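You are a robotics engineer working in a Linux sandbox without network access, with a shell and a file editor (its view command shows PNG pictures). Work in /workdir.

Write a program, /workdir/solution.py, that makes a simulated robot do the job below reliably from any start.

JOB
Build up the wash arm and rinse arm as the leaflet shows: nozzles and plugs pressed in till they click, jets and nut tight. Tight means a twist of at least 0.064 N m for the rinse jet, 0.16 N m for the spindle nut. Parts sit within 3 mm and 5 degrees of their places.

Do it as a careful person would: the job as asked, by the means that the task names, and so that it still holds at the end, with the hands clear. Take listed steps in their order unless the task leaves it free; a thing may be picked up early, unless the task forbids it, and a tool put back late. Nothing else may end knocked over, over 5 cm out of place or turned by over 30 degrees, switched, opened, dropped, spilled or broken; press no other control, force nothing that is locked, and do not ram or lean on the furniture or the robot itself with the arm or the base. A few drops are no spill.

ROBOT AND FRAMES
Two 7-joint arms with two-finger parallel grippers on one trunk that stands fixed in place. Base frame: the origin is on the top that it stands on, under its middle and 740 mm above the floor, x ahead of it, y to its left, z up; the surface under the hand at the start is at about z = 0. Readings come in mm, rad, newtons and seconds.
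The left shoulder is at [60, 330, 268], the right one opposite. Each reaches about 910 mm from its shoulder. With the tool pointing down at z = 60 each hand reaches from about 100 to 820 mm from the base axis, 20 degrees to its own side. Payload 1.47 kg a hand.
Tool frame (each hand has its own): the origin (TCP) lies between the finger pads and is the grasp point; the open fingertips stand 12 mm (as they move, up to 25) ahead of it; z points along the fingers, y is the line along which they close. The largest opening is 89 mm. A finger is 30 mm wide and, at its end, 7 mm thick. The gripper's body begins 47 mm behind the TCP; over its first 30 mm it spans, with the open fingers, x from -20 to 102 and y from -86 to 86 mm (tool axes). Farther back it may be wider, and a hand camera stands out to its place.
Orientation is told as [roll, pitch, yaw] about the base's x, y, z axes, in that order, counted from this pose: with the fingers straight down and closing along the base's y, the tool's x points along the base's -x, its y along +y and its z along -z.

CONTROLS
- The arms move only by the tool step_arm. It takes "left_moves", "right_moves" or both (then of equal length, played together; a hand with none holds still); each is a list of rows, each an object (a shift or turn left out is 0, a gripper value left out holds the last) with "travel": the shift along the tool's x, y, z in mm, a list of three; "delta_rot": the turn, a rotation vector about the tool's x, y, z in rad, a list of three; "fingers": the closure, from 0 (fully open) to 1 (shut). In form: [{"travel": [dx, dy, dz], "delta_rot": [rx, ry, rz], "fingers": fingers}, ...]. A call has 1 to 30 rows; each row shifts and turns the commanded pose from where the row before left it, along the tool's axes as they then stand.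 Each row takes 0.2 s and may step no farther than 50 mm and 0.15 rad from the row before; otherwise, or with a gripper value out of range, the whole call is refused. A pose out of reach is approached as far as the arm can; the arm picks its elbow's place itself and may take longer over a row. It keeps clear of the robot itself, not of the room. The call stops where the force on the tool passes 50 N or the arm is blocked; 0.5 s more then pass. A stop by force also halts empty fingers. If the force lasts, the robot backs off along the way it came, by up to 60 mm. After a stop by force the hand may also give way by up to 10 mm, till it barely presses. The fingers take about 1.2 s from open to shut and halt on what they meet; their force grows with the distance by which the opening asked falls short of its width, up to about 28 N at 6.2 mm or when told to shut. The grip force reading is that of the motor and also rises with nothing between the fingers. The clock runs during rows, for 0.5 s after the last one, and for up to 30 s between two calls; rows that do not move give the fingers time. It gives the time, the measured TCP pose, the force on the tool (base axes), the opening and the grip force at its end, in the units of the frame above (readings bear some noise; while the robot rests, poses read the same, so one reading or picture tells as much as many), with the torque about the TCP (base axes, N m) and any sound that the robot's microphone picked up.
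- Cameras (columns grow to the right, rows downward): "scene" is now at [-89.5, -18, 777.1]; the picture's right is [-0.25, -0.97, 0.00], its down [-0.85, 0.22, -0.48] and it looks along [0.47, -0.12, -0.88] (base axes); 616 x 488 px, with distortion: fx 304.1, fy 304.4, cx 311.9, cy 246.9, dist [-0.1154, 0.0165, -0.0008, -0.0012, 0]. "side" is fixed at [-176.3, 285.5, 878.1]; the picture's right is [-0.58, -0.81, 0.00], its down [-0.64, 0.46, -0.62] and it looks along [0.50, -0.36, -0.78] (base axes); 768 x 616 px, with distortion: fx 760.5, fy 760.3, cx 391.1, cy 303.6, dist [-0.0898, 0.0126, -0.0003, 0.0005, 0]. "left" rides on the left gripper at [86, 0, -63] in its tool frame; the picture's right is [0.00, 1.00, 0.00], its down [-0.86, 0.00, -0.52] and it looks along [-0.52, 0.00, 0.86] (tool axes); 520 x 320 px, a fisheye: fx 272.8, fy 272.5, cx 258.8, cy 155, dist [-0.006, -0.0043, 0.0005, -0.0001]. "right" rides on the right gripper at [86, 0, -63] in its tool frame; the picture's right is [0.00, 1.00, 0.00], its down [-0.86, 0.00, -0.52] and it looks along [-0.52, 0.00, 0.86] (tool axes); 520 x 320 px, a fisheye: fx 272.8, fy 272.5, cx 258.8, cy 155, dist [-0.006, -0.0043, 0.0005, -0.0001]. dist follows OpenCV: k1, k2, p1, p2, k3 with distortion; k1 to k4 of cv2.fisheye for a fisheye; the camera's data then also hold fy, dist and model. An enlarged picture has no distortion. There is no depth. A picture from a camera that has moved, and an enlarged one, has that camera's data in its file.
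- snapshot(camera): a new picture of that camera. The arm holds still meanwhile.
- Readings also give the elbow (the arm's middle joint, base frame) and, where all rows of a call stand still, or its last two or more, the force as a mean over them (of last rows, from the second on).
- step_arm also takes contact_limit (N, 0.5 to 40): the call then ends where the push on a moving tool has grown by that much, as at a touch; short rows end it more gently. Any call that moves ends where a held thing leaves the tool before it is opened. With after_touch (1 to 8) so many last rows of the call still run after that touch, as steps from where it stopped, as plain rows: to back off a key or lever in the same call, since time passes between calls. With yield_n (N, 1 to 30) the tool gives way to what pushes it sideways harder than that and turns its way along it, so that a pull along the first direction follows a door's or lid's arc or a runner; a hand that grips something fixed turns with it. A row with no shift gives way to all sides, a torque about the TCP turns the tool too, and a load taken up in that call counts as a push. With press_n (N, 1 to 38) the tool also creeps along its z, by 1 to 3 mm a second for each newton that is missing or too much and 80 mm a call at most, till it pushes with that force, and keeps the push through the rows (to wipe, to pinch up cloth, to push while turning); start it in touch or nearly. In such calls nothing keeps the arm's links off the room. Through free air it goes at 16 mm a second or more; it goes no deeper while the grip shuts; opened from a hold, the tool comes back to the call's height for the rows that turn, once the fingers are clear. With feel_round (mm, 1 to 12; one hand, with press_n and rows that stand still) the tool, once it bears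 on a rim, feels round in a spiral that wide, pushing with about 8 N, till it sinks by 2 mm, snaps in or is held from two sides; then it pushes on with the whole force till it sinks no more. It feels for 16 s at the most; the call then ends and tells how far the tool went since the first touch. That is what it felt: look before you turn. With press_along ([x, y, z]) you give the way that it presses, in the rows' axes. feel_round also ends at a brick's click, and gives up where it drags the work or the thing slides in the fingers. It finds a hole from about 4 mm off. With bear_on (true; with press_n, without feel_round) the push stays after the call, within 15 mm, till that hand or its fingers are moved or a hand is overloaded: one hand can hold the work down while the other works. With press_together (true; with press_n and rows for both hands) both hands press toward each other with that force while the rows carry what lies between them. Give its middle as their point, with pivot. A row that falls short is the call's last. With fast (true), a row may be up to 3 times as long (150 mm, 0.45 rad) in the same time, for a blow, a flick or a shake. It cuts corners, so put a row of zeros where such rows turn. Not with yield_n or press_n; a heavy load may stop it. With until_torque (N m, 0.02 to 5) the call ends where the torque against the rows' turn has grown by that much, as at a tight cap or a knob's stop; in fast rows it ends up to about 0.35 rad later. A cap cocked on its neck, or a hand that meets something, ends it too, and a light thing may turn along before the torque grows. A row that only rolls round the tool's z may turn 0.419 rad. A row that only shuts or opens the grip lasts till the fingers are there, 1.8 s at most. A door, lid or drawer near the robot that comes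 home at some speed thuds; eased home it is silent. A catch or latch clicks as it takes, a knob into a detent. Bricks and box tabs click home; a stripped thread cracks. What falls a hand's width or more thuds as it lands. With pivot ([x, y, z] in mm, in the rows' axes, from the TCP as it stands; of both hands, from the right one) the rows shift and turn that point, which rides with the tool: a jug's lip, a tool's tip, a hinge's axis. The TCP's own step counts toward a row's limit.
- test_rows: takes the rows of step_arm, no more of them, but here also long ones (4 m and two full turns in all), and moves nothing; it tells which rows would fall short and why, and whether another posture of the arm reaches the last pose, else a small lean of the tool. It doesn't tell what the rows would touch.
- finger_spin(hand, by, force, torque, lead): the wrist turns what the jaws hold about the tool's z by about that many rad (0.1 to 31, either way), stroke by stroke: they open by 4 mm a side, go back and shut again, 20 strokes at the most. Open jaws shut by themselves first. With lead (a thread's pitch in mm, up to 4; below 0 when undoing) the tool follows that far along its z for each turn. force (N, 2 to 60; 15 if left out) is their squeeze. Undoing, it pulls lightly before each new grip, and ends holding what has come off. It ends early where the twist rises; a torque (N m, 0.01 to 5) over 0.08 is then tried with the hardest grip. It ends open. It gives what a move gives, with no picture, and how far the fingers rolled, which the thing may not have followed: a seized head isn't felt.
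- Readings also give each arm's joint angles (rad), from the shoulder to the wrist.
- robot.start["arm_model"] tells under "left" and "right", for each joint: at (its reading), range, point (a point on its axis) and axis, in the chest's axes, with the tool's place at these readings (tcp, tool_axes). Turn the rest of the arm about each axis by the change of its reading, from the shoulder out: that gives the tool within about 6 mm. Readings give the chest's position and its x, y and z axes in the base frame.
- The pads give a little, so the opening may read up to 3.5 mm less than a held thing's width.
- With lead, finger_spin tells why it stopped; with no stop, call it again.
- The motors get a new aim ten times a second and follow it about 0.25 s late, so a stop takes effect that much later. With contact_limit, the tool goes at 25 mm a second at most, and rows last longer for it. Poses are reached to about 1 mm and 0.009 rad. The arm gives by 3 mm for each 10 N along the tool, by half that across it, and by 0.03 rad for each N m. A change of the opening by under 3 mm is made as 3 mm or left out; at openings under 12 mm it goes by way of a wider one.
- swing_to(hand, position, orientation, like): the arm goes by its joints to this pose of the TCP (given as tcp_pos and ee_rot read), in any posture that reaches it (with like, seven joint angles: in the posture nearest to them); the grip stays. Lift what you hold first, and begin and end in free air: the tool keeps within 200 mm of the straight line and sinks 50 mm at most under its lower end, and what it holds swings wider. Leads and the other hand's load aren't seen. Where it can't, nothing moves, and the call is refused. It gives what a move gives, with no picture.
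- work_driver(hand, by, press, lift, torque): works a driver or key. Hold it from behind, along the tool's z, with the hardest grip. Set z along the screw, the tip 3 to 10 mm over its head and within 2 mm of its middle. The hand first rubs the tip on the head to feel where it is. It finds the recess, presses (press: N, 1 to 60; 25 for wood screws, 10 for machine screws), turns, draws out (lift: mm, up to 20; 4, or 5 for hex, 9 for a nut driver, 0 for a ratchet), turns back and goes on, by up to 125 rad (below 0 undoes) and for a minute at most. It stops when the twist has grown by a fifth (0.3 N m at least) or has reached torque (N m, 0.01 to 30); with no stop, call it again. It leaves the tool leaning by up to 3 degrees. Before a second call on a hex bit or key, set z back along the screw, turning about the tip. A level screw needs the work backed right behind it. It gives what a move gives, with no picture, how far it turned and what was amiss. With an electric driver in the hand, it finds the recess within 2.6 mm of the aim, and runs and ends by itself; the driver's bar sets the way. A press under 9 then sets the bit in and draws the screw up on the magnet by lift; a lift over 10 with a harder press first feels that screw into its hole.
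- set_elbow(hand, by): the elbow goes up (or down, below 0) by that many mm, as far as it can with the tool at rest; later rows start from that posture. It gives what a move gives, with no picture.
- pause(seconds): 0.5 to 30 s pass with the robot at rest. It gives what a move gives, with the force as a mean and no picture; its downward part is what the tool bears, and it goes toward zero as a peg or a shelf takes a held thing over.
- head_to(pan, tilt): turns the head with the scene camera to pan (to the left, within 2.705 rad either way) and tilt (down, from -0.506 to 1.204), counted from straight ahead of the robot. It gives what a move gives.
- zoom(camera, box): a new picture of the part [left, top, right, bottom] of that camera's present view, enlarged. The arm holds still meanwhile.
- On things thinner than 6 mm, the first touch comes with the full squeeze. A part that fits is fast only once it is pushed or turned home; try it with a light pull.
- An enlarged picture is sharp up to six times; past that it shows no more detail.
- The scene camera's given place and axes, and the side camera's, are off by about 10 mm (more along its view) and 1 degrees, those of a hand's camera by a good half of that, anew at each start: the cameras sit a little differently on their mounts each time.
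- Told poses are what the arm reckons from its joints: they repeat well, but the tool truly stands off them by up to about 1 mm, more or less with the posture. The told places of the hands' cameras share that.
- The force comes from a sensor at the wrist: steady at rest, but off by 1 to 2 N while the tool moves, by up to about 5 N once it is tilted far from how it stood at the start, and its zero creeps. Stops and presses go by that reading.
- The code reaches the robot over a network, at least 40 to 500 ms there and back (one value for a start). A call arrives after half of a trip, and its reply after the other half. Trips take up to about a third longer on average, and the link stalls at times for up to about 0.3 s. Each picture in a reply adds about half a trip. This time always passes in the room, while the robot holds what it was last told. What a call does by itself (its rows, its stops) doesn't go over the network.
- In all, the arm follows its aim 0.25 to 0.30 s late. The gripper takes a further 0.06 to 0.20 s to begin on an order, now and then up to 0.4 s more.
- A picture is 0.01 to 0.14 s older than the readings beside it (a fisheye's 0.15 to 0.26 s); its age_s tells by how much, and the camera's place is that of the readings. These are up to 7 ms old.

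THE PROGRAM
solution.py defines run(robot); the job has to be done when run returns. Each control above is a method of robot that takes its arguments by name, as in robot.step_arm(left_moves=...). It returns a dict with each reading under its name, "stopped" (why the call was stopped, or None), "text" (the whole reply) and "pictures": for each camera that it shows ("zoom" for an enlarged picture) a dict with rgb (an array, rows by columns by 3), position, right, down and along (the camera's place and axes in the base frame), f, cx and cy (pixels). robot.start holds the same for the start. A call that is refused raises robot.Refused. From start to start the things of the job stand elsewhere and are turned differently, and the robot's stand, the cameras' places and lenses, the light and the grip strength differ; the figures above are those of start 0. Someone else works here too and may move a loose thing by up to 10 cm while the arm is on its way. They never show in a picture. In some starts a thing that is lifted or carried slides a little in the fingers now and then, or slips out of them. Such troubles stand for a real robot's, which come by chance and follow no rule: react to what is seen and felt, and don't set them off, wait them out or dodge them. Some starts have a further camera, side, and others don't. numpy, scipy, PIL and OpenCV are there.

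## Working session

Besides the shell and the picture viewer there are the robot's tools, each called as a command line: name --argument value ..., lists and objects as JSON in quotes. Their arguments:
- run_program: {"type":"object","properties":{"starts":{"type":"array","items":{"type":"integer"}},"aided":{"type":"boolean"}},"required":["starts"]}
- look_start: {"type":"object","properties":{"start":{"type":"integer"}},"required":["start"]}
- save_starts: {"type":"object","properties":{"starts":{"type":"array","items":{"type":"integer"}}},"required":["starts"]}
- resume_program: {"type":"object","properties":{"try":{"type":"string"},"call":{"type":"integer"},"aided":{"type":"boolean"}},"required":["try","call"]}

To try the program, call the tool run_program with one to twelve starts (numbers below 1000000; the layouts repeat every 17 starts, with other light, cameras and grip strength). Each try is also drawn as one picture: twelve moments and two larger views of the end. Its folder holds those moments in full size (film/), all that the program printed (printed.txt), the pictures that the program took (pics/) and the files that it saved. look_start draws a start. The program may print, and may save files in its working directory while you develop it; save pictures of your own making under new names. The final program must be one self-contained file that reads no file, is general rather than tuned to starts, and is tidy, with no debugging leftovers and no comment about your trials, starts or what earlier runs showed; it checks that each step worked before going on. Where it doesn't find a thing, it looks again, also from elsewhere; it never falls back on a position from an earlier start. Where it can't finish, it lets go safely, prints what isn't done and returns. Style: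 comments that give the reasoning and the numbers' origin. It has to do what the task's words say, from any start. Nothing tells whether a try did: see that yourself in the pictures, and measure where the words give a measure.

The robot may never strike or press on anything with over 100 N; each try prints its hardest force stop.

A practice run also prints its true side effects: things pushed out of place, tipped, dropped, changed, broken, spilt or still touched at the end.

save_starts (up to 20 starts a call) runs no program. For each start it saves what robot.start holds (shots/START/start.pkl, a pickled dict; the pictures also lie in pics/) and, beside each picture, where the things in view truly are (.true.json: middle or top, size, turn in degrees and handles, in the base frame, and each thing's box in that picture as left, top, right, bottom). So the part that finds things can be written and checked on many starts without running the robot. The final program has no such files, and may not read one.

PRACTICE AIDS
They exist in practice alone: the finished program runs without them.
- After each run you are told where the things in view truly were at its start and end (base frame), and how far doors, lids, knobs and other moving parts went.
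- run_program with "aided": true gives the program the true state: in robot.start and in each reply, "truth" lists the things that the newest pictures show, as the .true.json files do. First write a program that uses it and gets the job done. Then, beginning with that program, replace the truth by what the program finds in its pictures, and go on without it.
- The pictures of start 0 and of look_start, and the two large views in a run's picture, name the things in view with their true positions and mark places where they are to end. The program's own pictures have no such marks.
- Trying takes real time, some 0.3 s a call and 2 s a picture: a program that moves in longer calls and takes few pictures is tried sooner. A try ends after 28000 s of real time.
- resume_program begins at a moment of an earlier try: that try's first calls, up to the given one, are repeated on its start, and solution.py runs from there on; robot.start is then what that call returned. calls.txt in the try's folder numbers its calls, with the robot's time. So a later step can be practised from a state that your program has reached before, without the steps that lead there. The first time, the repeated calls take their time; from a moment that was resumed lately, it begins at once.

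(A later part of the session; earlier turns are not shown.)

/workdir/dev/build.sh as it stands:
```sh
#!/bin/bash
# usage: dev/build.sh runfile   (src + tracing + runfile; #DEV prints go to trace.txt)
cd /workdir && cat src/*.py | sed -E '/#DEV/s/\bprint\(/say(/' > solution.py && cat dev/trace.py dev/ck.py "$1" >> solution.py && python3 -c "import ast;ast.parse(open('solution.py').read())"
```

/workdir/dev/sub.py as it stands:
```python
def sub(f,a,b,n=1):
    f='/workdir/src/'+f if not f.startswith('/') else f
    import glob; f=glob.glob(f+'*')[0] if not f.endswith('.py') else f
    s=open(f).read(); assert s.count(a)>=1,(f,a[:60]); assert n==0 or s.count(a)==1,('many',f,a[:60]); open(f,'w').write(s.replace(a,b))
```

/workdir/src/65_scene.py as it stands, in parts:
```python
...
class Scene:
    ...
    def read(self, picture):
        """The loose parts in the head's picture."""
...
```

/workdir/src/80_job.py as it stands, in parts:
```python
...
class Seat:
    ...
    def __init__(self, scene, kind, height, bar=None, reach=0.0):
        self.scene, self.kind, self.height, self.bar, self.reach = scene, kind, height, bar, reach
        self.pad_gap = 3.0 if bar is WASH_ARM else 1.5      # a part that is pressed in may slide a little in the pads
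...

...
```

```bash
        self.loose = found + [part for part in self.loose if part.kind in ARMS or (
            norm(level(part.pose.p - place)) > 20 and all(norm(level(part.pose.p - new.pose.p)) > 14 for new in found))]
        print('inspect', place, found)  #DEV

'''+s[b:]
s=s.replace('self.two_views(','self.views(')
s=s.replace('''    def home(self, kind):''','''    def home(self, kind, manifold=None):''').replace("wrap(heading(self.manifold.pose.x) - yaw","wrap(heading((manifold or self.manifold.pose).x) - yaw")
s=s.replace('''    def obstacles(self''','''    def bars(self):
        return [part for part in self.built if part.kind in ARMS]

    def obstacles(self''')
open('/workdir/src/65_scene.py','w').write(s)
sub('60','''        return overhead(pictures, self.bench.p + [-280, -630, 0], self.bench.p + [260, 620, 0], 1.4)
''','''        return overhead(pictures, *self.bounds(), 1.4)

    def bounds(self):
        return self.bench.p + [-280, -630, 0], self.bench.p + [260, 620, 0]
''')
EOF
cat > src/75_handling.py <<'EOF'


# ---------------------------------------------------------------- handling

SPINDLE_TOP, SHOULDER_TOP = 146.4, 132.4        # the spindle is 8 mm thick between these heights, and 12 mm below
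GIVE = np.array([0.15, 0.15, 0.3])              # mm for each newton, of a tool that points down
PITCH_OF_THREAD = 1.25                          # M8


class Hands:
    """Takes, carries and fits parts, and checks each of these steps."""

    def __init__(self, rig, eyes, scene, planner):
        self.rig, self.eyes, self.scene, self.planner = rig, eyes, scene, planner
        self.grip = dict.fromkeys(HANDS)        # the grasp that each hand has shut on

    def confirm(self, hand, part, firmness, target=None, least=0.45):
        """Looks at a part from where the hand is, and gives its pose."""
        picture = self.eyes.shoot(hand, part.pose.p if target is None else target, min(part.kind.radius, 60) + 16)
        pose, share = self.scene.refit([picture], part, firmness)
        if share < least:
            part.close = False
            raise Trouble(f"the {part.kind.name} isn't where it should be")
        return pose

    def take(self, grasp):
        """Shuts a hand on a part, after a last look from just above it."""
        rig, hand, part = self.rig, grasp.hand, grasp.part
        print('take', hand, part, 'lean', np.degrees(angle_between(grasp.tool().z, -UP)).round(), (grasp.way.pitch, round(grasp.way.tilt), grasp.width), 'spot', grasp.hold.local(grasp.way.middle), grasp.opening, round(grasp.cost, 2))  #DEV
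        rig.fingers(hand, grasp.opening)
        rig.go(hand, rig.space(hand).above(grasp.approach()), grasp.approach(), grasp.tool())
        if part in self.scene.bars():   # on the spindle it can swing and see-saw; the two arms' reckonings differ a little
            firmness = stiffness([0.8, 0.8, 0.2], [0.01, 0.03, 0.05], part.pose.R)
        else:                           # one picture can't tell height from distance, so the height is kept
            firmness = stiffness([2, 2, 0.05], [0.005, 0.005, 0.05])
        part.move(self.confirm(hand, part, firmness, grasp.tool()([0, 0, 20])))

        tool, approach = grasp.tool(), grasp.approach()
        down = unit(tool.p - approach.p)
        # The arm's reckoning may be 1 mm off; where the pads have to go right down to the table, they feel for it.
        to_table = not apart(tool(hand_skin(grasp.opening)), self.scene.fixtures, PAD_GAP + 0.8)
        touched = rig.move(hand, [approach], 5, contact_limit=8)
        if not touched:
            rig.settle(hand, approach)
            touched = rig.feel(hand, down, 22 + 2.5 * to_table, [22], step=2)
        short = (tool.p - rig.pose(hand).p) @ down
        if touched and short > 2:
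            part.close = False
            raise Trouble(f"the fingers met something beside the {part.kind.name}")
        rig.settle(hand, tool + down * -(short + 0.5) * touched)
        print('  touched', touched, to_table, round(short, 2), rig.pose(hand).p - tool.p)  #DEV
        self.grip[hand] = grasp
        # Rubber goes oval in a full grip, and the seal has to stay round to pass over its boss.
        rig.fingers(hand, grasp.width - 5 if part.kind is SEAL else 0)
        rig.rest(hand, 1)
        print('  grip', rig.opening(hand), grasp.width, rig.state[hand + '_gripper_force'], rig.force(hand))  #DEV
        if not -7 < rig.opening(hand) - grasp.width < 2:
            part.close = False
            raise Trouble(f"the fingers didn't shut on the {part.kind.name}")

    def back_out(self, hand):
        across = self.rig.pose(hand).y
        self.rig.shift(hand, unit(UP - (UP @ across) * across) * 20, 5)
        self.rig.rise(hand)

    def let_go(self, hand):
        grasp, self.grip[hand], self.rig.load[hand] = self.grip[hand], None, NO_BALLS
        self.rig.fingers(hand, grasp.opening)
        self.back_out(hand)

    def pick(self, grasp):
        rig, hand, part = self.rig, grasp.hand, grasp.part
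        rig.park(OTHER[hand])
        self.take(grasp)
        self.scene.loose.remove(part)
        skin = np.concatenate([solid.skin(4) for solid in part.solids()])
        for other in self.scene.loose:      # what leaned on it will now lie differently
            other.close &= apart(skin, other.solids(), 1.5)
        rig.load[hand] = grasp.load()
        rig.shift(hand, UP * 14, 3)
        rig.rise(hand)

    def held(self, grasp):
        """The part where the hand now holds it."""
        return Part(grasp.part.kind, self.rig.pose(grasp.hand) * grasp.hold.inverse(), close=True)

    def carry(self, grasp, goal):
        """Brings a part over its goal, and looks at it there, as it may have slid or turned between the pads.
        Gives the picture, and whether the part can be made out in it."""
        rig, hand, kind = self.rig, grasp.hand, grasp.part.kind
        rig.go(hand, rig.space(hand).above(goal * grasp.hold), goal * grasp.hold, step=25 if kind in ARMS else 45)
        if rig.opening(hand) < grasp.width - 7:
            raise Dropped(f"the {kind.name} has left the fingers")
        tool, start = rig.pose(hand), self.held(grasp).pose
        picture = self.eyes.shoot(hand, start.p - 12 * UP, min(kind.radius, 50) + 32)
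        views = [(picture, picture.hidden)]
        pose, share, _ = fit(views, kind.features, start, stiffness([0.7, 0.2, 0.7], [0.003, 0.03, 0.003], tool.R), (3, 2, 1.2, 0.8))
        print('  in hand', (pose.p - start.p) @ tool.R, np.degrees(turn_of(pose.R @ start.R.T)) @ tool.R, round(share, 2), 'w', rig.opening(hand), 'pic', picture.index)  #DEV
        LOG[picture.index]['held'] = (kind.name, start.p, start.R)  #DEV
        if share < (0.5 if kind is SEAL else 0.75):     # the squeezed seal never fits well
            starts = [start.turned(turn(tool.y * angle), start.p) + -drop * UP for angle in (0, -0.2, 0.2) for drop in (0, 4, 8)]
            fits = [fit(views, kind.features, start, stiffness([3, 0.2, 3], [0.003, 0.15, 0.003], tool.R), (5, 3, 2, 1.2, 0.8)) for start in starts]
            pose, share, _ = max([(pose, share + 0.05, None)] + fits, key=lambda entry: entry[1])
            print('  slid?', (pose.p - start.p) @ tool.R, np.degrees(turn_of(pose.R @ start.R.T)) @ tool.R, round(share, 2))  #DEV
        if share > 0.5 and (norm(pose.p - start.p) > (3.5 if kind is SEAL else 1.8) or norm(turn_of(pose.R @ start.R.T)) > 0.035):
            grasp.hold = pose.inverse() * tool
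            rig.load[hand] = grasp.load()
        return picture, share > 0.5

    def height(self, grasp, goal):
        return self.rig.pose(grasp.hand).p[2] - (goal * grasp.hold).p[2]

    def lower(self, grasp, goal, to, wary=(), limit=3.0):
        """Lowers a part till it is `to` mm above its goal, or touches. Gives whether it touched."""
        height = self.height(grasp, goal)
        if height < to + 0.5:
            return False
        self.rig.settle(grasp.hand, goal * grasp.hold + height * UP)
        touched = self.rig.feel(grasp.hand, -UP, height - to, [height - at for at in wary], limit=limit)
        print('  lower', round(height, 1), '->', round(to, 1), touched, self.rig.pose(grasp.hand).p - (goal * grasp.hold).p, self.rig.force(grasp.hand))  #DEV
        return touched

    def put_down(self, grasp, goal):
        part = grasp.part
        print('put down at', goal.p)  #DEV
        self.carry(grasp, goal)
        if not self.lower(grasp, goal, 8):
            self.lower(grasp, goal, -6, [3, -3])
        part.pose, part.close = goal, not grasp.way.tilt        # one that lies may roll
        self.scene.loose.append(part)
        self.let_go(grasp.hand)
        if part.close:
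            part.pose = self.confirm(grasp.hand, part, stiffness([2, 2, 0.05], [0.005, 0.005, 0.1]))

    def relocate(self, grasp, goal):
        self.pick(grasp)
        self.put_down(grasp, goal)

    def centre(self, grasp, goal):
        """Touches the spindle with a part's bore from four sides, and gives the goal that is centred on it."""
        rig, hand, kind = self.rig, grasp.hand, grasp.part.kind
        middle = rig.pose(hand)
        across = unit(level(middle.y))
        for way in (across, np.cross(UP, across)):
            ends = []
            for side in (1, -1):
                if not rig.feel(hand, side * way, kind.bore - 4, step=1, limit=2.0):
                    raise Trouble(f"the {kind.name} isn't round the spindle")
                ends.append((rig.pose(hand).p - middle.p) @ way)
            middle = middle + np.mean(ends) * way
            print('  centre', np.round(ends, 2), 'off', middle.p - (goal * grasp.hold).p)  #DEV
            rig.settle(hand, middle)
        return goal + level(middle.p - (goal * grasp.hold).p)

    def thread(self, grasp, goal):
        """Lowers a part over the spindle on to its seat. Most have only half a millimetre of play on it, so they are
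        centred on its thin end. The bush's chamfer may have to push the wash arm's hub aside, which takes about 10 N."""
        kind = grasp.part.kind
        top, shoulder = np.array([SPINDLE_TOP, SHOULDER_TOP]) + kind.middle - goal.p[2]
        narrow = kind.bore < 14
        steps, limit = {SEAL: ([8], 3), WASH_ARM: ([], 3), BUSH: ([shoulder, 20], 20)}.get(kind, ([shoulder], 10))
        if self.lower(grasp, goal, top + 6) or self.lower(grasp, goal, top - 7, [top], 3 + 2 * narrow):
            raise Trouble(f"the {kind.name} doesn't go over the spindle's end")
        for attempt in range(3):
            if narrow or attempt:
                goal = self.centre(grasp, goal)
            if not self.lower(grasp, goal, 4, steps, limit):
                break
            self.rig.shift(grasp.hand, 3 * UP)
        if kind is WASH_ARM and self.height(grasp, goal) < 6:
            goal = self.centre(grasp, goal)
        self.lower(grasp, goal, -5, [3, -3], min(limit, 8))
        if self.height(grasp, goal) > 2.5:
            raise Trouble(f"the {kind.name} doesn't go down the spindle")

    def steady(self, hand, bar, reach, axes):
        """Holds a fitted arm by one end, and brings it level and into line with some axes: free, it see-saws under 2 N."""
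        grasp = next(self.planner.on_bar(hand, bar, reach), None)
        if not grasp:
            raise NoWay(f"the {hand} hand can't hold the {bar.kind.name}")
        self.take(grasp)
        twist, start = turn_of(axes @ bar.pose.R.T), self.rig.pose(hand)
        print('  swivel', np.degrees(twist))  #DEV
        if norm(twist) > 0.012:
            arc = [start.turned(turn(share * twist), bar.pose.p) for share in np.linspace(0, 1, 2 + int(norm(twist) / 0.04))]
            if self.rig.move(hand, arc[1:], 14, contact_limit=15):
                raise Trouble(f"the {bar.kind.name} doesn't turn freely")
            bar.move(Pose(bar.pose.p, axes))
            self.scene.update_work()

    def find_hole(self, hand):
        reply = self.rig.call("step_arm", **{hand + "_moves": [STILL] * 2}, press_n=8, feel_round=4)
        print('  feel_round', [l for l in reply['text'].splitlines() if not l.startswith(('left_', 'right_', 'chest', 'head pan', 'time_s')) and 'joints allow' not in l])  #DEV

    def press(self, hand, reach, zero, level_at):
        """Presses on the wash arm till a click, and gives whether one came. The other hand holds the arm's far end:
        it goes down by as much as it gives way, so the arm stays level. Both yield to forces sideways."""
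        rig, holder = self.rig, OTHER[hand]

        def pushes():
            return {h: rig.force(h) - zero[h] for h in HANDS}

        for _ in range(24):
            push = pushes()
            print('   press', rig.pose(hand).p, push[hand], round(rig.pose(holder).p[2] - level_at, 1), push[holder])  #DEV
            if "snap" in rig.heard or push[hand][2] > 40:
                break
            step = 2.5 if push[hand][2] < 30 else 1.2
            sink = rig.pose(holder).p[2] - level_at + 0.5 * step * abs(reach) / 178
            rig.shift_both({hand: 0.1 * level(push[hand]) - step * UP, holder: 0.1 * level(push[holder]) - sink * UP})
        for _ in range(4):
            push = pushes()
            print('   relax', push[hand], push[holder])  #DEV
            if max(abs(force[2]) for force in push.values()) < 3:
                break
            rig.shift_both({h: GIVE * push[h] * [0.5, 0.5, 1.1] for h in HANDS})
        return "snap" in rig.heard

    def press_in(self, grasp, goal, reach):
        """Presses a nozzle or plug into the wash arm. Its stem is 10 mm long."""
        rig, hand, kind = self.rig, grasp.hand, grasp.part.kind
        touched = self.lower(grasp, goal, 15)
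        rig.rest(hand)
        zero, level_at, rig.heard = {h: rig.force(h) for h in HANDS}, rig.pose(OTHER[hand]).p[2], ""
        if not touched:
            self.lower(grasp, goal, 0, [10, 4])
        if self.height(grasp, goal) > 7:
            self.find_hole(hand)
        if self.press(hand, reach, zero, level_at):
            return
        if self.height(grasp, goal) < 7:        # it is in its hole but has slid in the pads, so the shut fingertips go on
            rig.fingers(hand, grasp.opening)
            rig.shift(hand, 30 * UP, 5)
            rig.fingers(hand, 0)
            if rig.feel(hand, -UP, 24, step=1.5) and self.press(hand, reach, zero, level_at):
                return
        raise Trouble(f"the {kind.name} didn't click")

    def screw_in(self, grasp, goal, lead_in, entry, torque):
        """Sets a jet or the nut on its thread, which begins `lead_in` above its seat, and turns it tight.
        At `entry` above the seat, it would stand on the rim."""
        rig, hand, kind = self.rig, grasp.hand, grasp.part.kind
        if not self.lower(grasp, goal, entry + 5):
            self.lower(grasp, goal, 0, [entry, lead_in])
        if self.height(grasp, goal) > (entry + lead_in) / 2:
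            self.find_hole(hand)
            print('   after', (rig.pose(hand).p - (goal * grasp.hold).p), rig.force(hand))  #DEV
        turned = 0.0
        while turned < 2 * np.pi * (lead_in + 3) / PITCH_OF_THREAD:
            reply = rig.call("finger_spin", hand=hand, by=24, force=15, torque=torque, lead=PITCH_OF_THREAD)
            turned += reply["fingers rolled"]
            print('   spin', reply["fingers rolled"], reply.get('strokes'), (rig.pose(hand).p - (goal * grasp.hold).p))  #DEV
            if reply["stopped"]:
                break
        if "rose to the torque" not in (reply["stopped"] or ""):
            raise Trouble(f"the {kind.name} didn't come tight")
EOF
python3 - <<'EOF'
s=open('/workdir/src/80_job.py').read()
s=s.replace("        self.part = None\n","        self.part, self.done = None, False                  # a part may lie on it without being home\n")
s=s.replace('''    def __str__(self):''','''    def put(self, part, pose):
        """Notes that a part now lies on it."""
        self.clear()
        self.part, part.pose, part.close = part, pose, True
        self.base.carried.append(part)
        self.scene.built.append(part)
        self.scene.update_work()

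    def clear(self):
        if self.part:
            self.base.carried.remove(self.part)
            self.scene.built.remove(self.part)
        self.part = None

    def look(self):
        """Finds out whether a part lies on it, or has stopped short of it: in the hole, or on a step of the spindle."""
        self.clear()
        pose = self.pose()
        steps = (0, 4, 8) if self.bar else {0, 8, 20 * (self.kind is BUSH), max(SHOULDER_TOP - self.height, 0)}
        pictures = self.scene.views(pose.p + max(steps) / 2 * UP, min(self.kind.radius, 80) + 20 + max(steps) / 2, 200, self.base)
        fits = [fit([(picture, picture.hidden) for picture in pictures], self.kind.features, pose + step * UP,
                    stiffness([2, 2, 3], [0.05, 0.05, 0.3]), (5, 3, 2, 1.2, 0.8)) for step in steps]
        pose, share, _ = max(fits, key=lambda entry: entry[1])
        print('  on seat?', pose.p - self.pose().p, share, 'pic', pictures[0].index)  #DEV
        if share > 0.55:
            self.put(Part(self.kind, pose), pose)

    def __str__(self):''')
a=s.index("    def __init__(self, robot):"); b=s.index("    def candidates(")
s=s[:a]+'''    def __init__(self, robot):
        self.rig = Rig(robot)
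        self.eyes = Eyes(self.rig)
        self.scene = scene = Scene(self.rig, self.eyes)
        self.planner = Planner(self.rig, scene)
        self.hands = Hands(self.rig, self.eyes, scene, self.planner)
        # The leaflet's order. Heights on the spindle add up the parts' own; in the arms they count from the hub's middle.
        # The inner jets come first, so that the hand that holds the arm is never near the one that turns.
        self.seats = ([Seat(scene, kind, height) for kind, height in ((SEAL, 39), (THRUST, 48), (WASH_ARM, 56), (BUSH, 60))]
                      + [Seat(scene, NOZZLE, -3, WASH_ARM, reach) for reach in (60, 100, 140, -60, -100, -140)]
                      + [Seat(scene, PLUG, -3, WASH_ARM, reach) for reach in (-180, 180)]
                      + [Seat(scene, SPACER, 91), Seat(scene, RINSE_ARM, 107)]
                      + [Seat(scene, JET, -0.5, RINSE_ARM, reach) for reach in (70, -70, 135, -135)]
                      + [Seat(scene, TOP_WASHER, 125), Seat(scene, NUT, 133)])

    def set_up(self):
        self.eyes.find_bench()
        for hand in HANDS:
            self.rig.park(hand)
        self.eyes.calibrate()
        self.scene.fixtures = [solid.moved(self.eyes.bench) for solid in (*RACKS.values(), *RESTS, MAT, TABLE)]
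        self.scene.survey()

'''+s[b:]
a=s.index("    def fetch("); b=s.index("    def clear_under(")
s=s[:a]+'''    def turn_bar(self, bar, axes):
        """Turns a fitted arm about the spindle by one of its ends, the one nearer to the robot first."""
        for side in sorted((1, -1), key=lambda side: side * (bar.pose.x[0] + axes[0, 0])):
            reach = side * HOLD_AT[bar.kind]
            for hand in self.scene.hands_for(bar.pose([reach, 0, 0])):
                if next(self.planner.on_bar(hand, bar, reach), None):
                    self.rig.park(OTHER[hand])
                    self.hands.steady(hand, bar, reach, axes)
                    self.hands.let_go(hand)
                    return True
        return False

    def uncover(self, part):
        """Turns a fitted arm away from a part that has come to lie under it or close beside it."""
        for bar in self.scene.bars():
            along, across, _ = bar.pose.local(part.pose.p)
            if abs(across) < 60 and abs(along) < bar.kind.radius + 60:
                return self.turn_bar(bar, about_z(-0.6 * np.sign(along * across)) @ bar.pose.R)
        return False

    def fetch(self, seat):
        """A grasp with which a part can go on the seat. Parts are sought, measured, stood up and moved as that needs."""
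        ways, search = self.planner.ways_to(seat), self.scene.search(seat.kind)
        for _ in range(20):
            candidates = self.candidates(seat.kind, seat)
            for part in candidates:
                def useful(moved):
                    return self.planner.can_take(moved, ways, seat.hands(self.scene.hands_for(moved.pose.p)), part)

                if part.close and (grasp := self.planner.to_seat(part, seat)):
                    return grasp
                if self.improve(part, (part.pose.p + seat.pose().p) / 2, useful):
                    break
            else:
                if not any(self.uncover(part) for part in candidates) and not next(search, False):
                    break
        raise Trouble(f"no {seat.kind.name} is to be had")

'''+s[b:]
a=s.index("    def mount(")
s=s[:a]+'''    def hold_bar(self, seat):
        """The hand that fills a hole goes to the other side of the spindle to hold the arm."""

    def bring(self, seat):
        """Brings a part over its seat. Gives the grasp and the part's goal."""
        rig, scene, hands = self.rig, self.scene, self.hands
        if seat.kind in ARMS:
            self.clear_under(WASH_ZONE if seat.kind is WASH_ARM else RINSE_ZONE)
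        grasp = self.fetch(seat)
        hands.pick(grasp)
        if seat.bar:
            # The part waits low where it is, unless the hand is then in the other's way.
            if abs(rig.pose(grasp.hand).p[1] - scene.manifold.pose.p[1]) < 130 or not seat.has_way(rig, self.planner, OTHER[grasp.hand]):
                rig.park(grasp.hand)
            hands.steady(OTHER[grasp.hand], seat.base, seat.hold_at, scene.home(seat.bar))
        goals = self.planner.placings(grasp, seat.goals(), alone=False)
        if not goals:
            raise NoWay(f"the {grasp.hand} hand doesn't reach the seat")
        spin = seat.pose().inverse() * goals[0]
        picture, seen = hands.carry(grasp, goals[0])
        if not seen or not self.planner.placings(grasp, goals[:1], alone=False):
            raise Trouble(f"the {seat.kind.name} has slid in the fingers")
        # The seat is measured again by the hand that will fit the part, as the two arms' reckonings differ.
        pose, share = scene.refit([picture], seat.base, stiffness([1.5, 1.5, 0.01], [0.001, 0.001, 0.01]), held=[hands.held(grasp)])
        if share > 0.45:
            seat.base.move(pose)
        elif share > 0:
            raise Trouble(f"the {seat.base.kind.name} isn't where it was")
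        return grasp, seat.pose() * spin

    def take_in_place(self, seat):
        """Takes hold of a part that lies on its seat without being home. Gives the grasp and the part's goal."""
        grasp = self.planner.to_seat(seat.part, seat)
        if not grasp:
            raise NoWay(f"neither hand can take the {seat.kind.name} where it is")
        if seat.bar:
            self.rig.park(grasp.hand)
            self.hands.steady(OTHER[grasp.hand], seat.base, seat.hold_at, self.scene.home(seat.bar))
        else:
            self.rig.park(OTHER[grasp.hand])
        self.hands.take(grasp)
        pose = seat.part.pose
        if not seat.bar and seat.kind is not NUT:
            self.rig.shift(grasp.hand, 3 * UP)
        return grasp, Pose([*pose.p[:2], seat.pose().p[2]], seat.pose().R if seat.kind in ARMS else shortest_turn(pose.z, UP) @ pose.R)

    def mount(self, seat):
        hands, kind = self.hands, seat.kind
        grasp, goal = self.take_in_place(seat) if seat.part else self.bring(seat)
        if seat.bar is WASH_ARM:
            hands.press_in(grasp, goal, seat.reach)
        elif kind is JET:
            hands.screw_in(grasp, goal, 4.5, 8.5, 0.14)
        elif kind is NUT:
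            hands.screw_in(grasp, goal, 8.2, 13, 0.3)
        else:
            hands.thread(grasp, goal)
        seat.put(grasp.part, seat.pose() if kind in ARMS else Pose(seat.pose().p, goal.R))
        hands.let_go(grasp.hand)
        hands.confirm(grasp.hand, seat.part, stiffness([1, 1, 1], [0.03, 0.03, 0.5 if kind is NUT else 0.03]), least=0.35)
        seat.done = True
        if seat.bar:
            hands.let_go(OTHER[grasp.hand])

    def line_up(self):
        """Turning the nut may take the arms along, so at the end they are brought back into line."""
        for _ in range(3):
            self.scene.survey()
            off = [bar for bar in self.scene.bars() if angle_between(bar.pose.x, self.scene.home(bar.kind)[:, 0]) > np.radians(1.5)]
            if not off:
                return
            for bar in off[::-1]:
                self.turn_bar(bar, self.scene.home(bar.kind))
        raise Trouble("the arms don't stay in line")

    def free_hands(self, seat, dropped):
        """Lets go of what is fitted or stuck, and puts a carried part down."""
        rig, scene, hands = self.rig, self.scene, self.hands
        carried = None
        for hand in sorted(HANDS, key=lambda h: bool(hands.grip[h] and hands.grip[h].part in scene.bars())):
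            grasp = hands.grip[hand]
            if not grasp:
                hands.back_out(hand)
            elif (dropped or grasp.part in scene.loose + scene.built or abs(rig.opening(hand) - grasp.width) > 7
                  or seat and seat.grips(hands.held(grasp))):
                hands.let_go(hand)
            else:
                carried = grasp
                rig.rise(hand)
        if carried:
            rig.park(OTHER[carried.hand])
            hands.put_down(carried, self.planner.put_aside(carried, carried.part.pose.p, bool) or carried.part.pose)

    def recover(self, seat, trouble):
        """Frees the hands and finds out how things stand."""
        was_there = seat and (seat.part or any(norm(level(self.rig.pose(hand).p - seat.pose().p)) < 70 for hand in HANDS))
        for _ in range(4):
            try:
                self.free_hands(seat, isinstance(trouble, Dropped))
                if was_there and not seat.done:
                    seat.look()
                return self.scene.survey() if self.scene.fixtures else None
            except Trouble as another:
                print('  in recovery:', repr(another))  #DEV
                trouble = another

    def persist(self, step, seat=None, attempts=8):
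        """Does a step, and after trouble tries it again. Gives whether it worked."""
        for attempt in range(attempts):
            self.planner.whim = 1.5 * (attempt > 1)
            try:
                step(seat) if seat else step()
                return True
            except Trouble as trouble:
                print(f"{seat or step.__name__}: {trouble}")
                print('TROUBLE', seat, repr(trouble), ckpt(self, f't{CALLS[0]}'))  #DEV
                self.recover(seat, trouble)
                if seat and seat.done:
                    return True
        return False

    def run(self):
        if self.persist(self.set_up, attempts=3):
            for seat in self.seats:
                print('=====', seat, 't', round(self.rig.state['time_s']), 'real', round(time.time() - T0), 'cpu', round(time.process_time()), ckpt(self, CALLS[0]))  #DEV
                if not self.persist(self.mount, seat):
                    break
        left = [str(seat) for seat in self.seats if not seat.done]
        if not left and not self.persist(self.line_up, attempts=3):
            left = ["lining up the arms"]
        print("Not done: " + ", ".join(left) if left else "The wash arm and the rinse arm are built up.")
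'''
s=s.replace('''    def hold_bar(self, seat):
        """The hand that fills a hole goes to the other side of the spindle to hold the arm."""

''','')
s=s.replace('''class Seat:''','''HOLD_AT = {WASH_ARM: 178, RINSE_ARM: 102}       # the wash arm is held at its end, the rinse arm between its jets


class Seat:''')
s=s.replace('''        self.part, self.done =''','''        self.hold_at = -np.sign(reach) * HOLD_AT.get(bar, 0)
        self.part, self.done =''')
s=s.replace('''    def put(self, part, pose):''','''    def grips(self, held):
        """Whether a part is so far into its hole that it may be fast there."""
        offset = held.pose.p - self.pose().p
        return (self.bar or self.kind is NUT) and norm(level(offset)) < 6 and offset[2] < (7 if self.bar is WASH_ARM else 3)

    def put(self, part, pose):''')
s=s.replace('''            # The part waits low where it is, unless the hand is then in the other's way.
            if abs(rig.pose(grasp.hand).p[1] - scene.manifold.pose.p[1]) < 130 or not seat.has_way(rig, self.planner, OTHER[grasp.hand]):
                rig.park(grasp.hand)
            hands.steady(OTHER[grasp.hand], seat.base, seat.hold_at, scene.home(seat.bar))
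''','''            try:        # the part waits low where it is, unless the hand is then in the other's way
                hands.steady(OTHER[grasp.hand], seat.base, seat.hold_at, scene.home(seat.bar))
            except NoWay:
                if hands.grip[OTHER[grasp.hand]]:
                    raise
                rig.park(grasp.hand)
                hands.steady(OTHER[grasp.hand], seat.base, seat.hold_at, scene.home(seat.bar))
''')
open('/workdir/src/80_job.py','w').write(s)
exec(open('/workdir/dev/sub.py').read())
sub('65','''        self.manifold, self.built, self.loose = None, [], []
        self.fixtures = [solid.moved(eyes.bench) for solid in (*RACKS.values(), *RESTS, MAT, TABLE)]
''','''        self.fixtures, self.manifold, self.built, self.loose = [], None, [], []
''')
sub('/workdir/dev/off.py',"e=Stub(); e.bench=L.bench; return Scene(None,e)","e=Stub(); e.bench=L.bench; e.bounds=lambda:Eyes.bounds(e); S=Scene(None,e); S.fixtures=[x.moved(L.bench) for x in (*RACKS.values(), *RESTS, MAT, TABLE)]; return S")
sub('/workdir/dev/mock.py',"s.two_views(","s.views(")
sub('/workdir/dev/mock.py',"Hands.centre=lambda s,g,slack:s.rig.pose(g.hand)","Hands.centre=lambda s,g,goal:goal\n    globals()['fit']=lambda v,f,start,*a:(start,1.0,None)")
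sub('/workdir/dev/mock.py',"('.index' in l)","('.index' in l or 'ckpt' in l)")
sub('/workdir/dev/trace.py',"    p.index = len(LOG) - 1","    LOG[-1]['truth'] = MOVES[-1][3].get('truth')\n    p.index = len(LOG) - 1")
EOF
cat > dev/r_full.py <<'EOF'
def run(robot):
    job = Job(robot)
    try:
        job.run()
    except Exception as e:
        say(traceback.format_exc()); print('FAIL', repr(e)); ckpt(job, 'fail')
    say('END t', job.rig.state['time_s'], 'real', round(time.time() - T0), 'cpu', round(time.process_time()))
    save_log()
EOF
(OMP_NUM_THREADS=1 python3 dev/mock.py 0 1 2 3 4 5 6 7 > /tmp/m1.txt 2>&1 & OMP_NUM_THREADS=1 python3 dev/mock.py 8 9 10 11 12 13 14 15 16 > /tmp/m2.txt 2>&1; wait); cat /tmp/m1.txt /tmp/m2.txt | cut -c1-420
```

```text
0 ok cpu 31 sim 2066 calls 804 l:nozzle90>90p0E r:nozzle90>0p-60 l:nozzle90>90p0 l:nozzle90>0p-60 l:nozzle90>0p-60 l:nozzle90>90p0E l:nozzle90>0p34 l:nozzle90>90p0 l:nozzle90>0p-60 r:nozzle90>0p-60 r:jet90>0p-60
1 ok cpu 36 sim 2148 calls 854 r:sleeve0>0p0 r:nut0>0p0 l:nozzle90>90p15 l:nozzle90>0p-60 l:nozzle90>90p34 l:nozzle90>0p-56 l:nozzle90>90p-30 r:nozzle90>0p-56 l:nozzle90>0p30 l:nozzle90>0p-60 l:plug0>0p0 r:jet90>90p-15 l:jet90>0p-60
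2 ok cpu 51 sim 2393 calls 969 r:bush0>0p0 r:jet0>0p0 r:nozzle90>0p-60 l:nozzle90>90p-15 l:nozzle90>0p30 l:nozzle90>90p15 l:nozzle90>0p30 l:nozzle90>90p0 r:nozzle90>0p-60 l:nozzle90>0p-48 l:nozzle90>90p0E l:nozzle90>0p-56 r:jet0>0p-48 r:jet0>0p15 r:jet0>0p30
3 ok cpu 40 sim 2176 calls 867 r:sleeve0>0p0 l:nozzle0>0p0 r:bush180>110p-40 r:bush110>90p-30 l:bush90>0p-60 l:nozzle90>90p0 l:nozzle90>0p30 l:nozzle90>90p0E l:nozzle90>0p-60 l:nozzle99>90p0 l:nozzle90>0p-60 l:nozzle90>90p15 l:nozzle90>0p30 l:plug0>0p0 l:jet90>0p-60
4 ok cpu 65 sim 2352 calls 943 r:sleeve0>0p0 r:washer0>0p0 r:jet0>0p0 l:nozzle90>90p0 l:nozzle90>0p-60 l:nozzle90>90p15 l:nozzle90>0p-60 l:nozzle90>90p15 l:nozzle90>0p-56 l:nozzle90>90p0E l:nozzle90>90p15 l:nozzle90>0p-60 l:nozzle90>0p-56 r:jet0>90p-56 r:jet0>0p30 [rinse jet at -70 mm 28s] l:jet90>0p-60 r:jet90>90p0E r:jet90>0p-60
5 FAIL at rinse jet at -70 mm: NoWay("the right hand doesn't reach the seat") cpu 25 sim 1367 calls 634 r:bush0>0p0 l:nozzle0>0p0 r:nut0>0p0 l:nozzle90>0p-60 l:nozzle90>90p-15 l:nozzle90>0p34 l:nozzle90>90p-30 l:nozzle90>0p30 l:nozzle90>0p-60 l:plug0>0p0
6 FAIL at rinse jet at +70 mm: NoWay("the right hand doesn't reach the seat") cpu 30 sim 1446 calls 697 r:sleeve0>0p0 r:jet90>0p-60 l:nozzle90>0p-56 l:nozzle90>90p0E l:nozzle90>0p-60 l:nozzle90>90p0 r:nozzle90>0p30 l:nozzle99>90p0 r:nozzle90>0p30 l:nozzle90>90p15 l:nozzle90>0p-56 l:nozzle90>0p-56 l:plug0>0p0 l:plug90>0p-56
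7 ok cpu 43 sim 2256 calls 904 r:sleeve0>0p0 l:nozzle90>90p0 r:nut0>0p0 r:jet0>0p0 r:jet0>0p15 l:nozzle90>0p-60 l:nozzle90>90p0E l:nozzle90>0p-60 l:nozzle90>90p15 l:nozzle90>0p-56 l:nozzle90>0p-60 l:nozzle90>90p0 l:nozzle90>0p30 l:plug99>90p0 l:plug90>0p-56 l:plug90>0p30 r:jet90>0p-60
8 ok cpu 38 sim 2162 calls 857 r:sleeve0>0p0 r:washer0>0p0 r:jet0>0p0 l:nozzle90>90p-56 l:nozzle90>0p30 l:nozzle90>90p-15 l:nozzle90>0p-60 l:nozzle90>0p-48 l:nozzle90>0p34 l:nozzle90>0p-60 l:nozzle90>90p15 r:nozzle90>0p30 l:plug0>0p0 r:jet90>0p-56 r:jet90>90p0 r:jet90>0p-60
9 ok cpu 35 sim 2130 calls 838 r:bush0>0p0 r:sleeve0>0p0 l:nozzle90>0p-60 l:nozzle90>90p0 l:nozzle90>0p-56 l:nozzle90>0p-56 l:nozzle90>90p0E l:nozzle90>0p-60 l:nozzle90>0p-60 l:nozzle90>0p30 l:plug0>0p0 l:plug180>110p15 l:plug110>90p34 l:plug90>0p-48 r:jet0>0p15
10 ok cpu 40 sim 2306 calls 922 r:bush0>0p0 r:sleeve0>0p0 l:nozzle0>0p0 l:nozzle90>90p15 l:nozzle90>0p-60 l:nozzle90>90p15 l:nozzle90>0p-56 l:nozzle90>90p0 l:nozzle90>90p15 l:nozzle90>0p-60 l:nozzle90>0p-60 l:nozzle90>90p0E l:nozzle90>0p-60 l:plug0>0p0 r:jet0>0p-15 r:jet90>90p-15 r:jet90>0p-60
    blocker of nozzle[327.9 365.   11.5] t58 a-155 s1.00 : plug[314.  387.   17.8] t0 a-48 s1.00
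11 ok cpu 39 sim 2232 calls 890 r:bush0>0p0 r:sleeve0>0p0 r:jet0>0p0 r:jet90>0p-60 r:jet90>0p-56 l:nozzle90>0p-60 l:nozzle90>0p-56 l:nozzle90>0p-48 l:nozzle90>90p-15 l:nozzle90>0p34 l:nozzle90>90p0E l:nozzle90>0p34 l:plug0>0p-15 l:nozzle58>0p-60 l:plug90>90p0 l:plug90>0p-60
12 FAIL at rinse jet at -70 mm: NoWay("the right hand doesn't reach the seat") cpu 29 sim 1535 calls 712 r:bush0>0p0 l:nozzle0>0p0 l:nozzle90>90p0 r:nozzle90>0p-60 l:nozzle90>90p0E l:nozzle90>0p-48 l:nozzle90>0p-60 l:nozzle90>90p0E l:nozzle90>0p-60 l:nozzle90>90p34 l:nozzle90>0p-60 l:plug0>0p0
13 FAIL at rinse jet at +70 mm: NoWay("the right hand doesn't reach the seat") cpu 23 sim 1221 calls 587 r:bush0>0p0 r:washer0>0p0 r:nut0>0p0 l:nozzle90>90p0 l:nozzle90>0p30 l:nozzle90>0p-56 l:nozzle90>0p-60 l:nozzle132>90p-15 l:nozzle90>0p-60 l:nozzle90>0p-60
    blocker of thrust[237. 113.  12.] t0 a169 s1.00? : rinse[193.  47.  20.] t5 a-116 s1.00?
    blocker of thrust[237. 113.  12.] t0 a169 s1.00? : rinse[193.  47.  20.] t5 a-116 s1.00
    blocker of nozzle[290.1 410.6  10.4] t90 a109 s1.00 : plug[307.  387.    8.3] t180 a-97 s1.00?
14 ok cpu 48 sim 2339 calls 933 l:arm5>0p15 r:bush0>0p0 r:sleeve0>0p0 l:nozzle90>90p0 l:nozzle90>0p-60 l:nozzle90>0p-60 l:nozzle90>90p-15 r:nozzle90>0p-60 l:nozzle90>90p15 r:nozzle90>0p-56 l:nozzle90>90p-15 l:nozzle90>0p-56 l:nozzle90>0p-60 l:plug0>0p-15 l:plug180>110p15 l:plug110>90p-40 l:plug90>0p30 r:jet90>0p-60
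15 ok cpu 32 sim 2060 calls 798 r:bush0>0p0 r:sleeve0>0p0 r:nut0>0p0 l:nozzle90>0p-60 l:nozzle90>90p0 l:nozzle90>0p34 l:nozzle90>0p-56 l:nozzle90>90p15 l:nozzle90>0p-60 l:nozzle90>0p-48 l:plug0>0p0 r:jet90>0p-60
16 ok cpu 37 sim 2123 calls 827 l:washer0>0p15 r:bush0>0p0 r:sleeve0>0p0 r:nut0>0p0 r:jet0>0p0 l:nozzle90>90p15 l:nozzle90>0p-60 l:nozzle90>90p0E l:nozzle90>0p-56 l:nozzle90>0p-60 l:nozzle90>90p0E r:nozzle90>0p-60 l:nozzle90>0p-60 r:jet90>0p-60
```

```bash
cd /workdir && python3 - <<'EOF'
exec(open('/workdir/dev/sub.py').read())
sub('80','''        self.hold_at = -np.sign(reach) * HOLD_AT.get(bar, 0)
''','''        self.hold_at = -np.sign(reach) * (135 if abs(reach) == 70 else HOLD_AT.get(bar, 0))     # keeps the hands apart
''')
EOF
(OMP_NUM_THREADS=1 python3 dev/mock.py 5 6 > /tmp/m1.txt 2>&1 & OMP_NUM_THREADS=1 python3 dev/mock.py 12 13 > /tmp/m2.txt 2>&1; wait); cat /tmp/m1.txt /tmp/m2.txt | cut -c1-120; dev/build.sh dev/r_full.py
```

```text
5 ok cpu 32 sim 1937 calls 762 r:bush0>0p0 l:nozzle0>0p0 r:nut0>0p0 l:nozzle90>0p-60 l:nozzle90>90p-15 l:nozzle90>0p34 l
6 ok cpu 36 sim 2154 calls 851 r:sleeve0>0p0 r:jet90>0p-60 l:nozzle90>0p-56 l:nozzle90>90p0E l:nozzle90>0p-60 l:nozzle90
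12 ok cpu 40 sim 2248 calls 903 r:bush0>0p0 l:nozzle0>0p0 l:nozzle90>90p0 r:nozzle90>0p-60 l:nozzle90>90p0E l:nozzle90>0
13 ok cpu 29 sim 1922 calls 739 r:bush0>0p0 r:washer0>0p0 r:nut0>0p0 l:nozzle90>90p0 l:nozzle90>0p30 l:nozzle90>0p-56 l:
```

run_program --starts '[5,0,2,9]' --aided true

```text
start 5: the program ran to its end; ended at 182 s after 114 calls; force stops 0; side effects: none; picture: runs/029_start5/film.png
truly, at the start (base frame, mm): arm manifold middle [370.0, 50.0, 77.0], turned -90.0 degrees; seal ring middle [333.0, 184.0, 12.0], turned -157.0 degrees; thrust washer middle [405.0, 175.0, 12.0], turned 90.0 degrees; wash arm middle [495.0, 150.0, 29.0], turned -90.0 degrees; bearing bush middle [378.0, -78.0, 24.0], turned 22.0 degrees; spacer sleeve middle [255.0, -65.0, 16.0], turned 121.0 degrees; rinse arm middle [226.0, 157.0, 22.0], turned 103.0 degrees; top washer middle [202.0, -167.0, 12.0], turned 149.0 degrees; wash nozzle middle [319.0, 423.0, 11.0], turned 107.0 degrees; wash nozzle middle [310.0, 298.0, 23.0], turned 90.0 degrees; wash nozzle middle [372.0, 443.0, 11.0], turned 61.0 degrees; wash nozzle middle [256.0, 384.0, 18.0], turned -53.0 degrees; wash nozzle middle [311.0, 383.0, 18.0], turned -71.0 degrees; wash nozzle middle [365.0, 246.0, 23.0], turned 90.0 degrees; end plug middle [427.0, 410.0, 13.0], turned -116.0 degrees; end plug middle [420.0, 298.0, 23.0], turned 90.0 degrees
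truly, at the end (base frame, mm): arm manifold middle [370.0, 50.0, 77.0], turned -90.0 degrees; seal ring middle [370.0, 50.0, 43.0], turned 169.0 degrees; thrust washer middle [405.0, 175.0, 12.0], turned 90.0 degrees; wash arm middle [495.0, 150.0, 29.0], turned -90.0 degrees; bearing bush middle [378.0, -78.0, 24.0], turned 22.0 degrees; spacer sleeve middle [255.0, -65.0, 16.0], turned 121.0 degrees; rinse arm middle [226.0, 157.0, 22.0], turned 103.0 degrees; top washer middle [202.0, -167.0, 12.0], turned 149.0 degrees; wash nozzle middle [319.0, 423.0, 11.0], turned 107.0 degrees; wash nozzle middle [310.0, 298.0, 23.0], turned 90.0 degrees; wash nozzle middle [372.0, 443.0, 11.0], turned 61.0 degrees; wash nozzle middle [256.0, 384.0, 18.0], turned -53.0 degrees; wash nozzle middle [311.0, 383.0, 18.0], turned -71.0 degrees; wash nozzle middle [365.0, 246.0, 23.0], turned 90.0 degrees; end plug middle [427.0, 410.0, 13.0], turned -116.0 degrees; end plug middle [420.0, 298.0, 23.0], turned 90.0 degrees
seal ring: the seal ring doesn't go down the spindle
FAIL AttributeError("'Picture' object has no attribute 'index'")

start 0: the program ran to its end; ended at 624 s after 378 calls; force stops 0; side effects: none; picture: runs/029_start0/film.png
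truly, at the start (base frame, mm): arm manifold middle [370.0, -100.0, 77.0], turned -90.0 degrees; seal ring middle [315.0, 25.0, 12.0], turned 90.0 degrees; thrust washer middle [405.0, 25.0, 12.0], turned 90.0 degrees; wash arm middle [496.0, -14.0, 29.0], turned -90.0 degrees; bearing bush middle [232.0, 39.0, 24.0], turned 179.0 degrees; spacer sleeve middle [234.0, -116.0, 16.0], turned -29.0 degrees; rinse arm middle [178.0, -152.0, 9.0], turned 92.0 degrees; top washer middle [294.0, -523.0, 4.0], turned -58.0 degrees; wash nozzle middle [229.0, 252.0, 11.0], turned 171.0 degrees; wash nozzle middle [243.0, 152.0, 19.0], turned 9.0 degrees; wash nozzle middle [269.0, 99.0, 19.0], turned -69.0 degrees; wash nozzle middle [310.0, 279.0, 11.0], turned 55.0 degrees; wash nozzle middle [362.0, 297.0, 11.0], turned 164.0 degrees; wash nozzle middle [418.0, 273.0, 11.0], turned 90.0 degrees; end plug middle [192.0, 98.0, 13.0], turned -68.0 degrees; end plug middle [266.0, 201.0, 21.0], turned -86.0 degrees
truly, at the end (base frame, mm): arm manifold middle [370.0, -100.0, 77.0], turned -90.0 degrees; seal ring middle [370.0, -100.0, 43.0], turned 90.0 degrees; thrust washer middle [370.0, -101.0, 52.0], turned 30.0 degrees; wash arm middle [369.0, -100.0, 69.0], turned -89.0 degrees; bearing bush middle [370.0, -100.0, 76.0], turned 175.0 degrees; spacer sleeve middle [234.0, -116.0, 16.0], turned -29.0 degrees; rinse arm middle [178.0, -152.0, 9.0], turned 92.0 degrees; top washer middle [294.0, -523.0, 4.0], turned -58.0 degrees; wash nozzle middle [229.0, 252.0, 11.0], turned 171.0 degrees; wash nozzle middle [267.0, 72.0, 19.0], turned -3.0 degrees; wash nozzle middle [368.0, -40.0, 79.0], turned 131.0 degrees; wash nozzle middle [310.0, 279.0, 11.0], turned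 55.0 degrees; wash nozzle middle [362.0, 297.0, 11.0], turned 164.0 degrees; wash nozzle middle [418.0, 273.0, 11.0], turned 90.0 degrees; end plug middle [192.0, 98.0, 13.0], turned -68.0 degrees; end plug middle [266.0, 201.0, 21.0], turned -86.0 degrees
wash nozzle at +100 mm: the fingers didn't shut on the wash nozzle
FAIL AttributeError("'Picture' object has no attribute 'index'")

start 2: the program ran to its end; ended at 969 s after 643 calls; force stops 0; side effects: none; picture: runs/029_start2/film.png
truly, at the start (base frame, mm): arm manifold middle [320.0, -50.0, 77.0], turned -90.0 degrees; seal ring middle [278.0, 71.0, 12.0], turned -80.0 degrees; thrust washer middle [355.0, 75.0, 12.0], turned 90.0 degrees; wash arm middle [445.0, 50.0, 29.0], turned -90.0 degrees; bearing bush middle [265.0, -175.0, 24.0], turned 90.0 degrees; spacer sleeve middle [207.0, 82.0, 16.0], turned -113.0 degrees; rinse arm middle [190.0, -130.0, 25.0], turned -90.0 degrees; top washer middle [396.0, -314.0, 12.0], turned -26.0 degrees; wash nozzle middle [155.0, 121.0, 19.0], turned 90.0 degrees; wash nozzle middle [272.0, 288.0, 19.0], turned 75.0 degrees; wash nozzle middle [191.0, 173.0, 19.0], turned -10.0 degrees; wash nozzle middle [118.0, 175.0, 10.0], turned -138.0 degrees; wash nozzle middle [310.0, 301.0, 11.0], turned -4.0 degrees; wash nozzle middle [210.0, 322.0, 11.0], turned -18.0 degrees; end plug middle [372.0, 318.0, 13.0], turned 57.0 degrees; end plug middle [214.0, 270.0, 21.0], turned 55.0 degrees
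truly, at the end (base frame, mm): arm manifold middle [320.0, -50.0, 77.0], turned -90.0 degrees; seal ring middle [320.0, -50.0, 43.0], turned -50.0 degrees; thrust washer middle [320.0, -50.0, 52.0], turned 60.0 degrees; wash arm middle [319.0, -50.0, 69.0], turned 90.0 degrees; bearing bush middle [319.0, -50.0, 76.0], turned 131.0 degrees; spacer sleeve middle [207.0, 82.0, 16.0], turned -113.0 degrees; rinse arm middle [190.0, -130.0, 25.0], turned -90.0 degrees; top washer middle [396.0, -314.0, 12.0], turned -26.0 degrees; wash nozzle middle [319.0, 9.0, 80.0], turned 163.0 degrees; wash nozzle middle [260.0, 531.0, 11.0], turned -86.0 degrees; wash nozzle middle [319.0, 49.0, 80.0], turned -5.0 degrees; wash nozzle middle [319.0, 90.0, 80.0], turned -104.0 degrees; wash nozzle middle [310.0, 301.0, 11.0], turned -4.0 degrees; wash nozzle middle [210.0, 322.0, 11.0], turned -18.0 degrees; end plug middle [372.0, 318.0, 13.0], turned 57.0 degrees; end plug middle [214.0, 270.0, 21.0], turned 55.0 degrees
wash nozzle at +140 mm: the wash nozzle isn't where it should be
FAIL AttributeError("'Picture' object has no attribute 'index'")

start 9: the program ran to its end; ended at 221 s after 157 calls; force stops 0; side effects: none; picture: runs/029_start9/film.png
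truly, at the start (base frame, mm): arm manifold middle [370.0, 0.0, 77.0], turned -90.0 degrees; seal ring middle [315.0, 125.0, 12.0], turned 90.0 degrees; thrust washer middle [405.0, 125.0, 12.0], turned 90.0 degrees; wash arm middle [495.0, 100.0, 29.0], turned -90.0 degrees; bearing bush middle [337.0, -129.0, 24.0], turned 45.0 degrees; spacer sleeve middle [437.0, -122.0, 16.0], turned -107.0 degrees; rinse arm middle [186.0, -75.0, 18.0], turned -120.0 degrees; top washer middle [316.0, -345.0, 10.0], turned 43.0 degrees; wash nozzle middle [272.0, 307.0, 19.0], turned -131.0 degrees; wash nozzle middle [433.0, 355.0, 11.0], turned -47.0 degrees; wash nozzle middle [258.0, 260.0, 18.0], turned 25.0 degrees; wash nozzle middle [249.0, 216.0, 19.0], turned 39.0 degrees; wash nozzle middle [233.0, 299.0, 19.0], turned -93.0 degrees; wash nozzle middle [307.0, 354.0, 10.0], turned 38.0 degrees; end plug middle [384.0, 379.0, 13.0], turned 60.0 degrees; end plug middle [144.0, 195.0, 13.0], turned -104.0 degrees
truly, at the end (base frame, mm): arm manifold middle [370.0, 0.0, 77.0], turned -90.0 degrees; seal ring middle [370.0, 0.0, 43.0], turned 90.0 degrees; thrust washer middle [337.0, 125.0, 12.0], turned 91.0 degrees; wash arm middle [495.0, 100.0, 29.0], turned -90.0 degrees; bearing bush middle [337.0, -129.0, 24.0], turned 45.0 degrees; spacer sleeve middle [437.0, -122.0, 16.0], turned -107.0 degrees; rinse arm middle [186.0, -75.0, 18.0], turned -120.0 degrees; top washer middle [316.0, -345.0, 10.0], turned 43.0 degrees; wash nozzle middle [272.0, 307.0, 19.0], turned -131.0 degrees; wash nozzle middle [433.0, 355.0, 11.0], turned -47.0 degrees; wash nozzle middle [258.0, 260.0, 18.0], turned 25.0 degrees; wash nozzle middle [249.0, 216.0, 19.0], turned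 39.0 degrees; wash nozzle middle [233.0, 299.0, 19.0], turned -93.0 degrees; wash nozzle middle [307.0, 354.0, 10.0], turned 38.0 degrees; end plug middle [384.0, 379.0, 13.0], turned 60.0 degrees; end plug middle [144.0, 195.0, 13.0], turned -104.0 degrees
thrust washer: the fingers didn't shut on the thrust washer
FAIL AttributeError("'Picture' object has no attribute 'index'")
```

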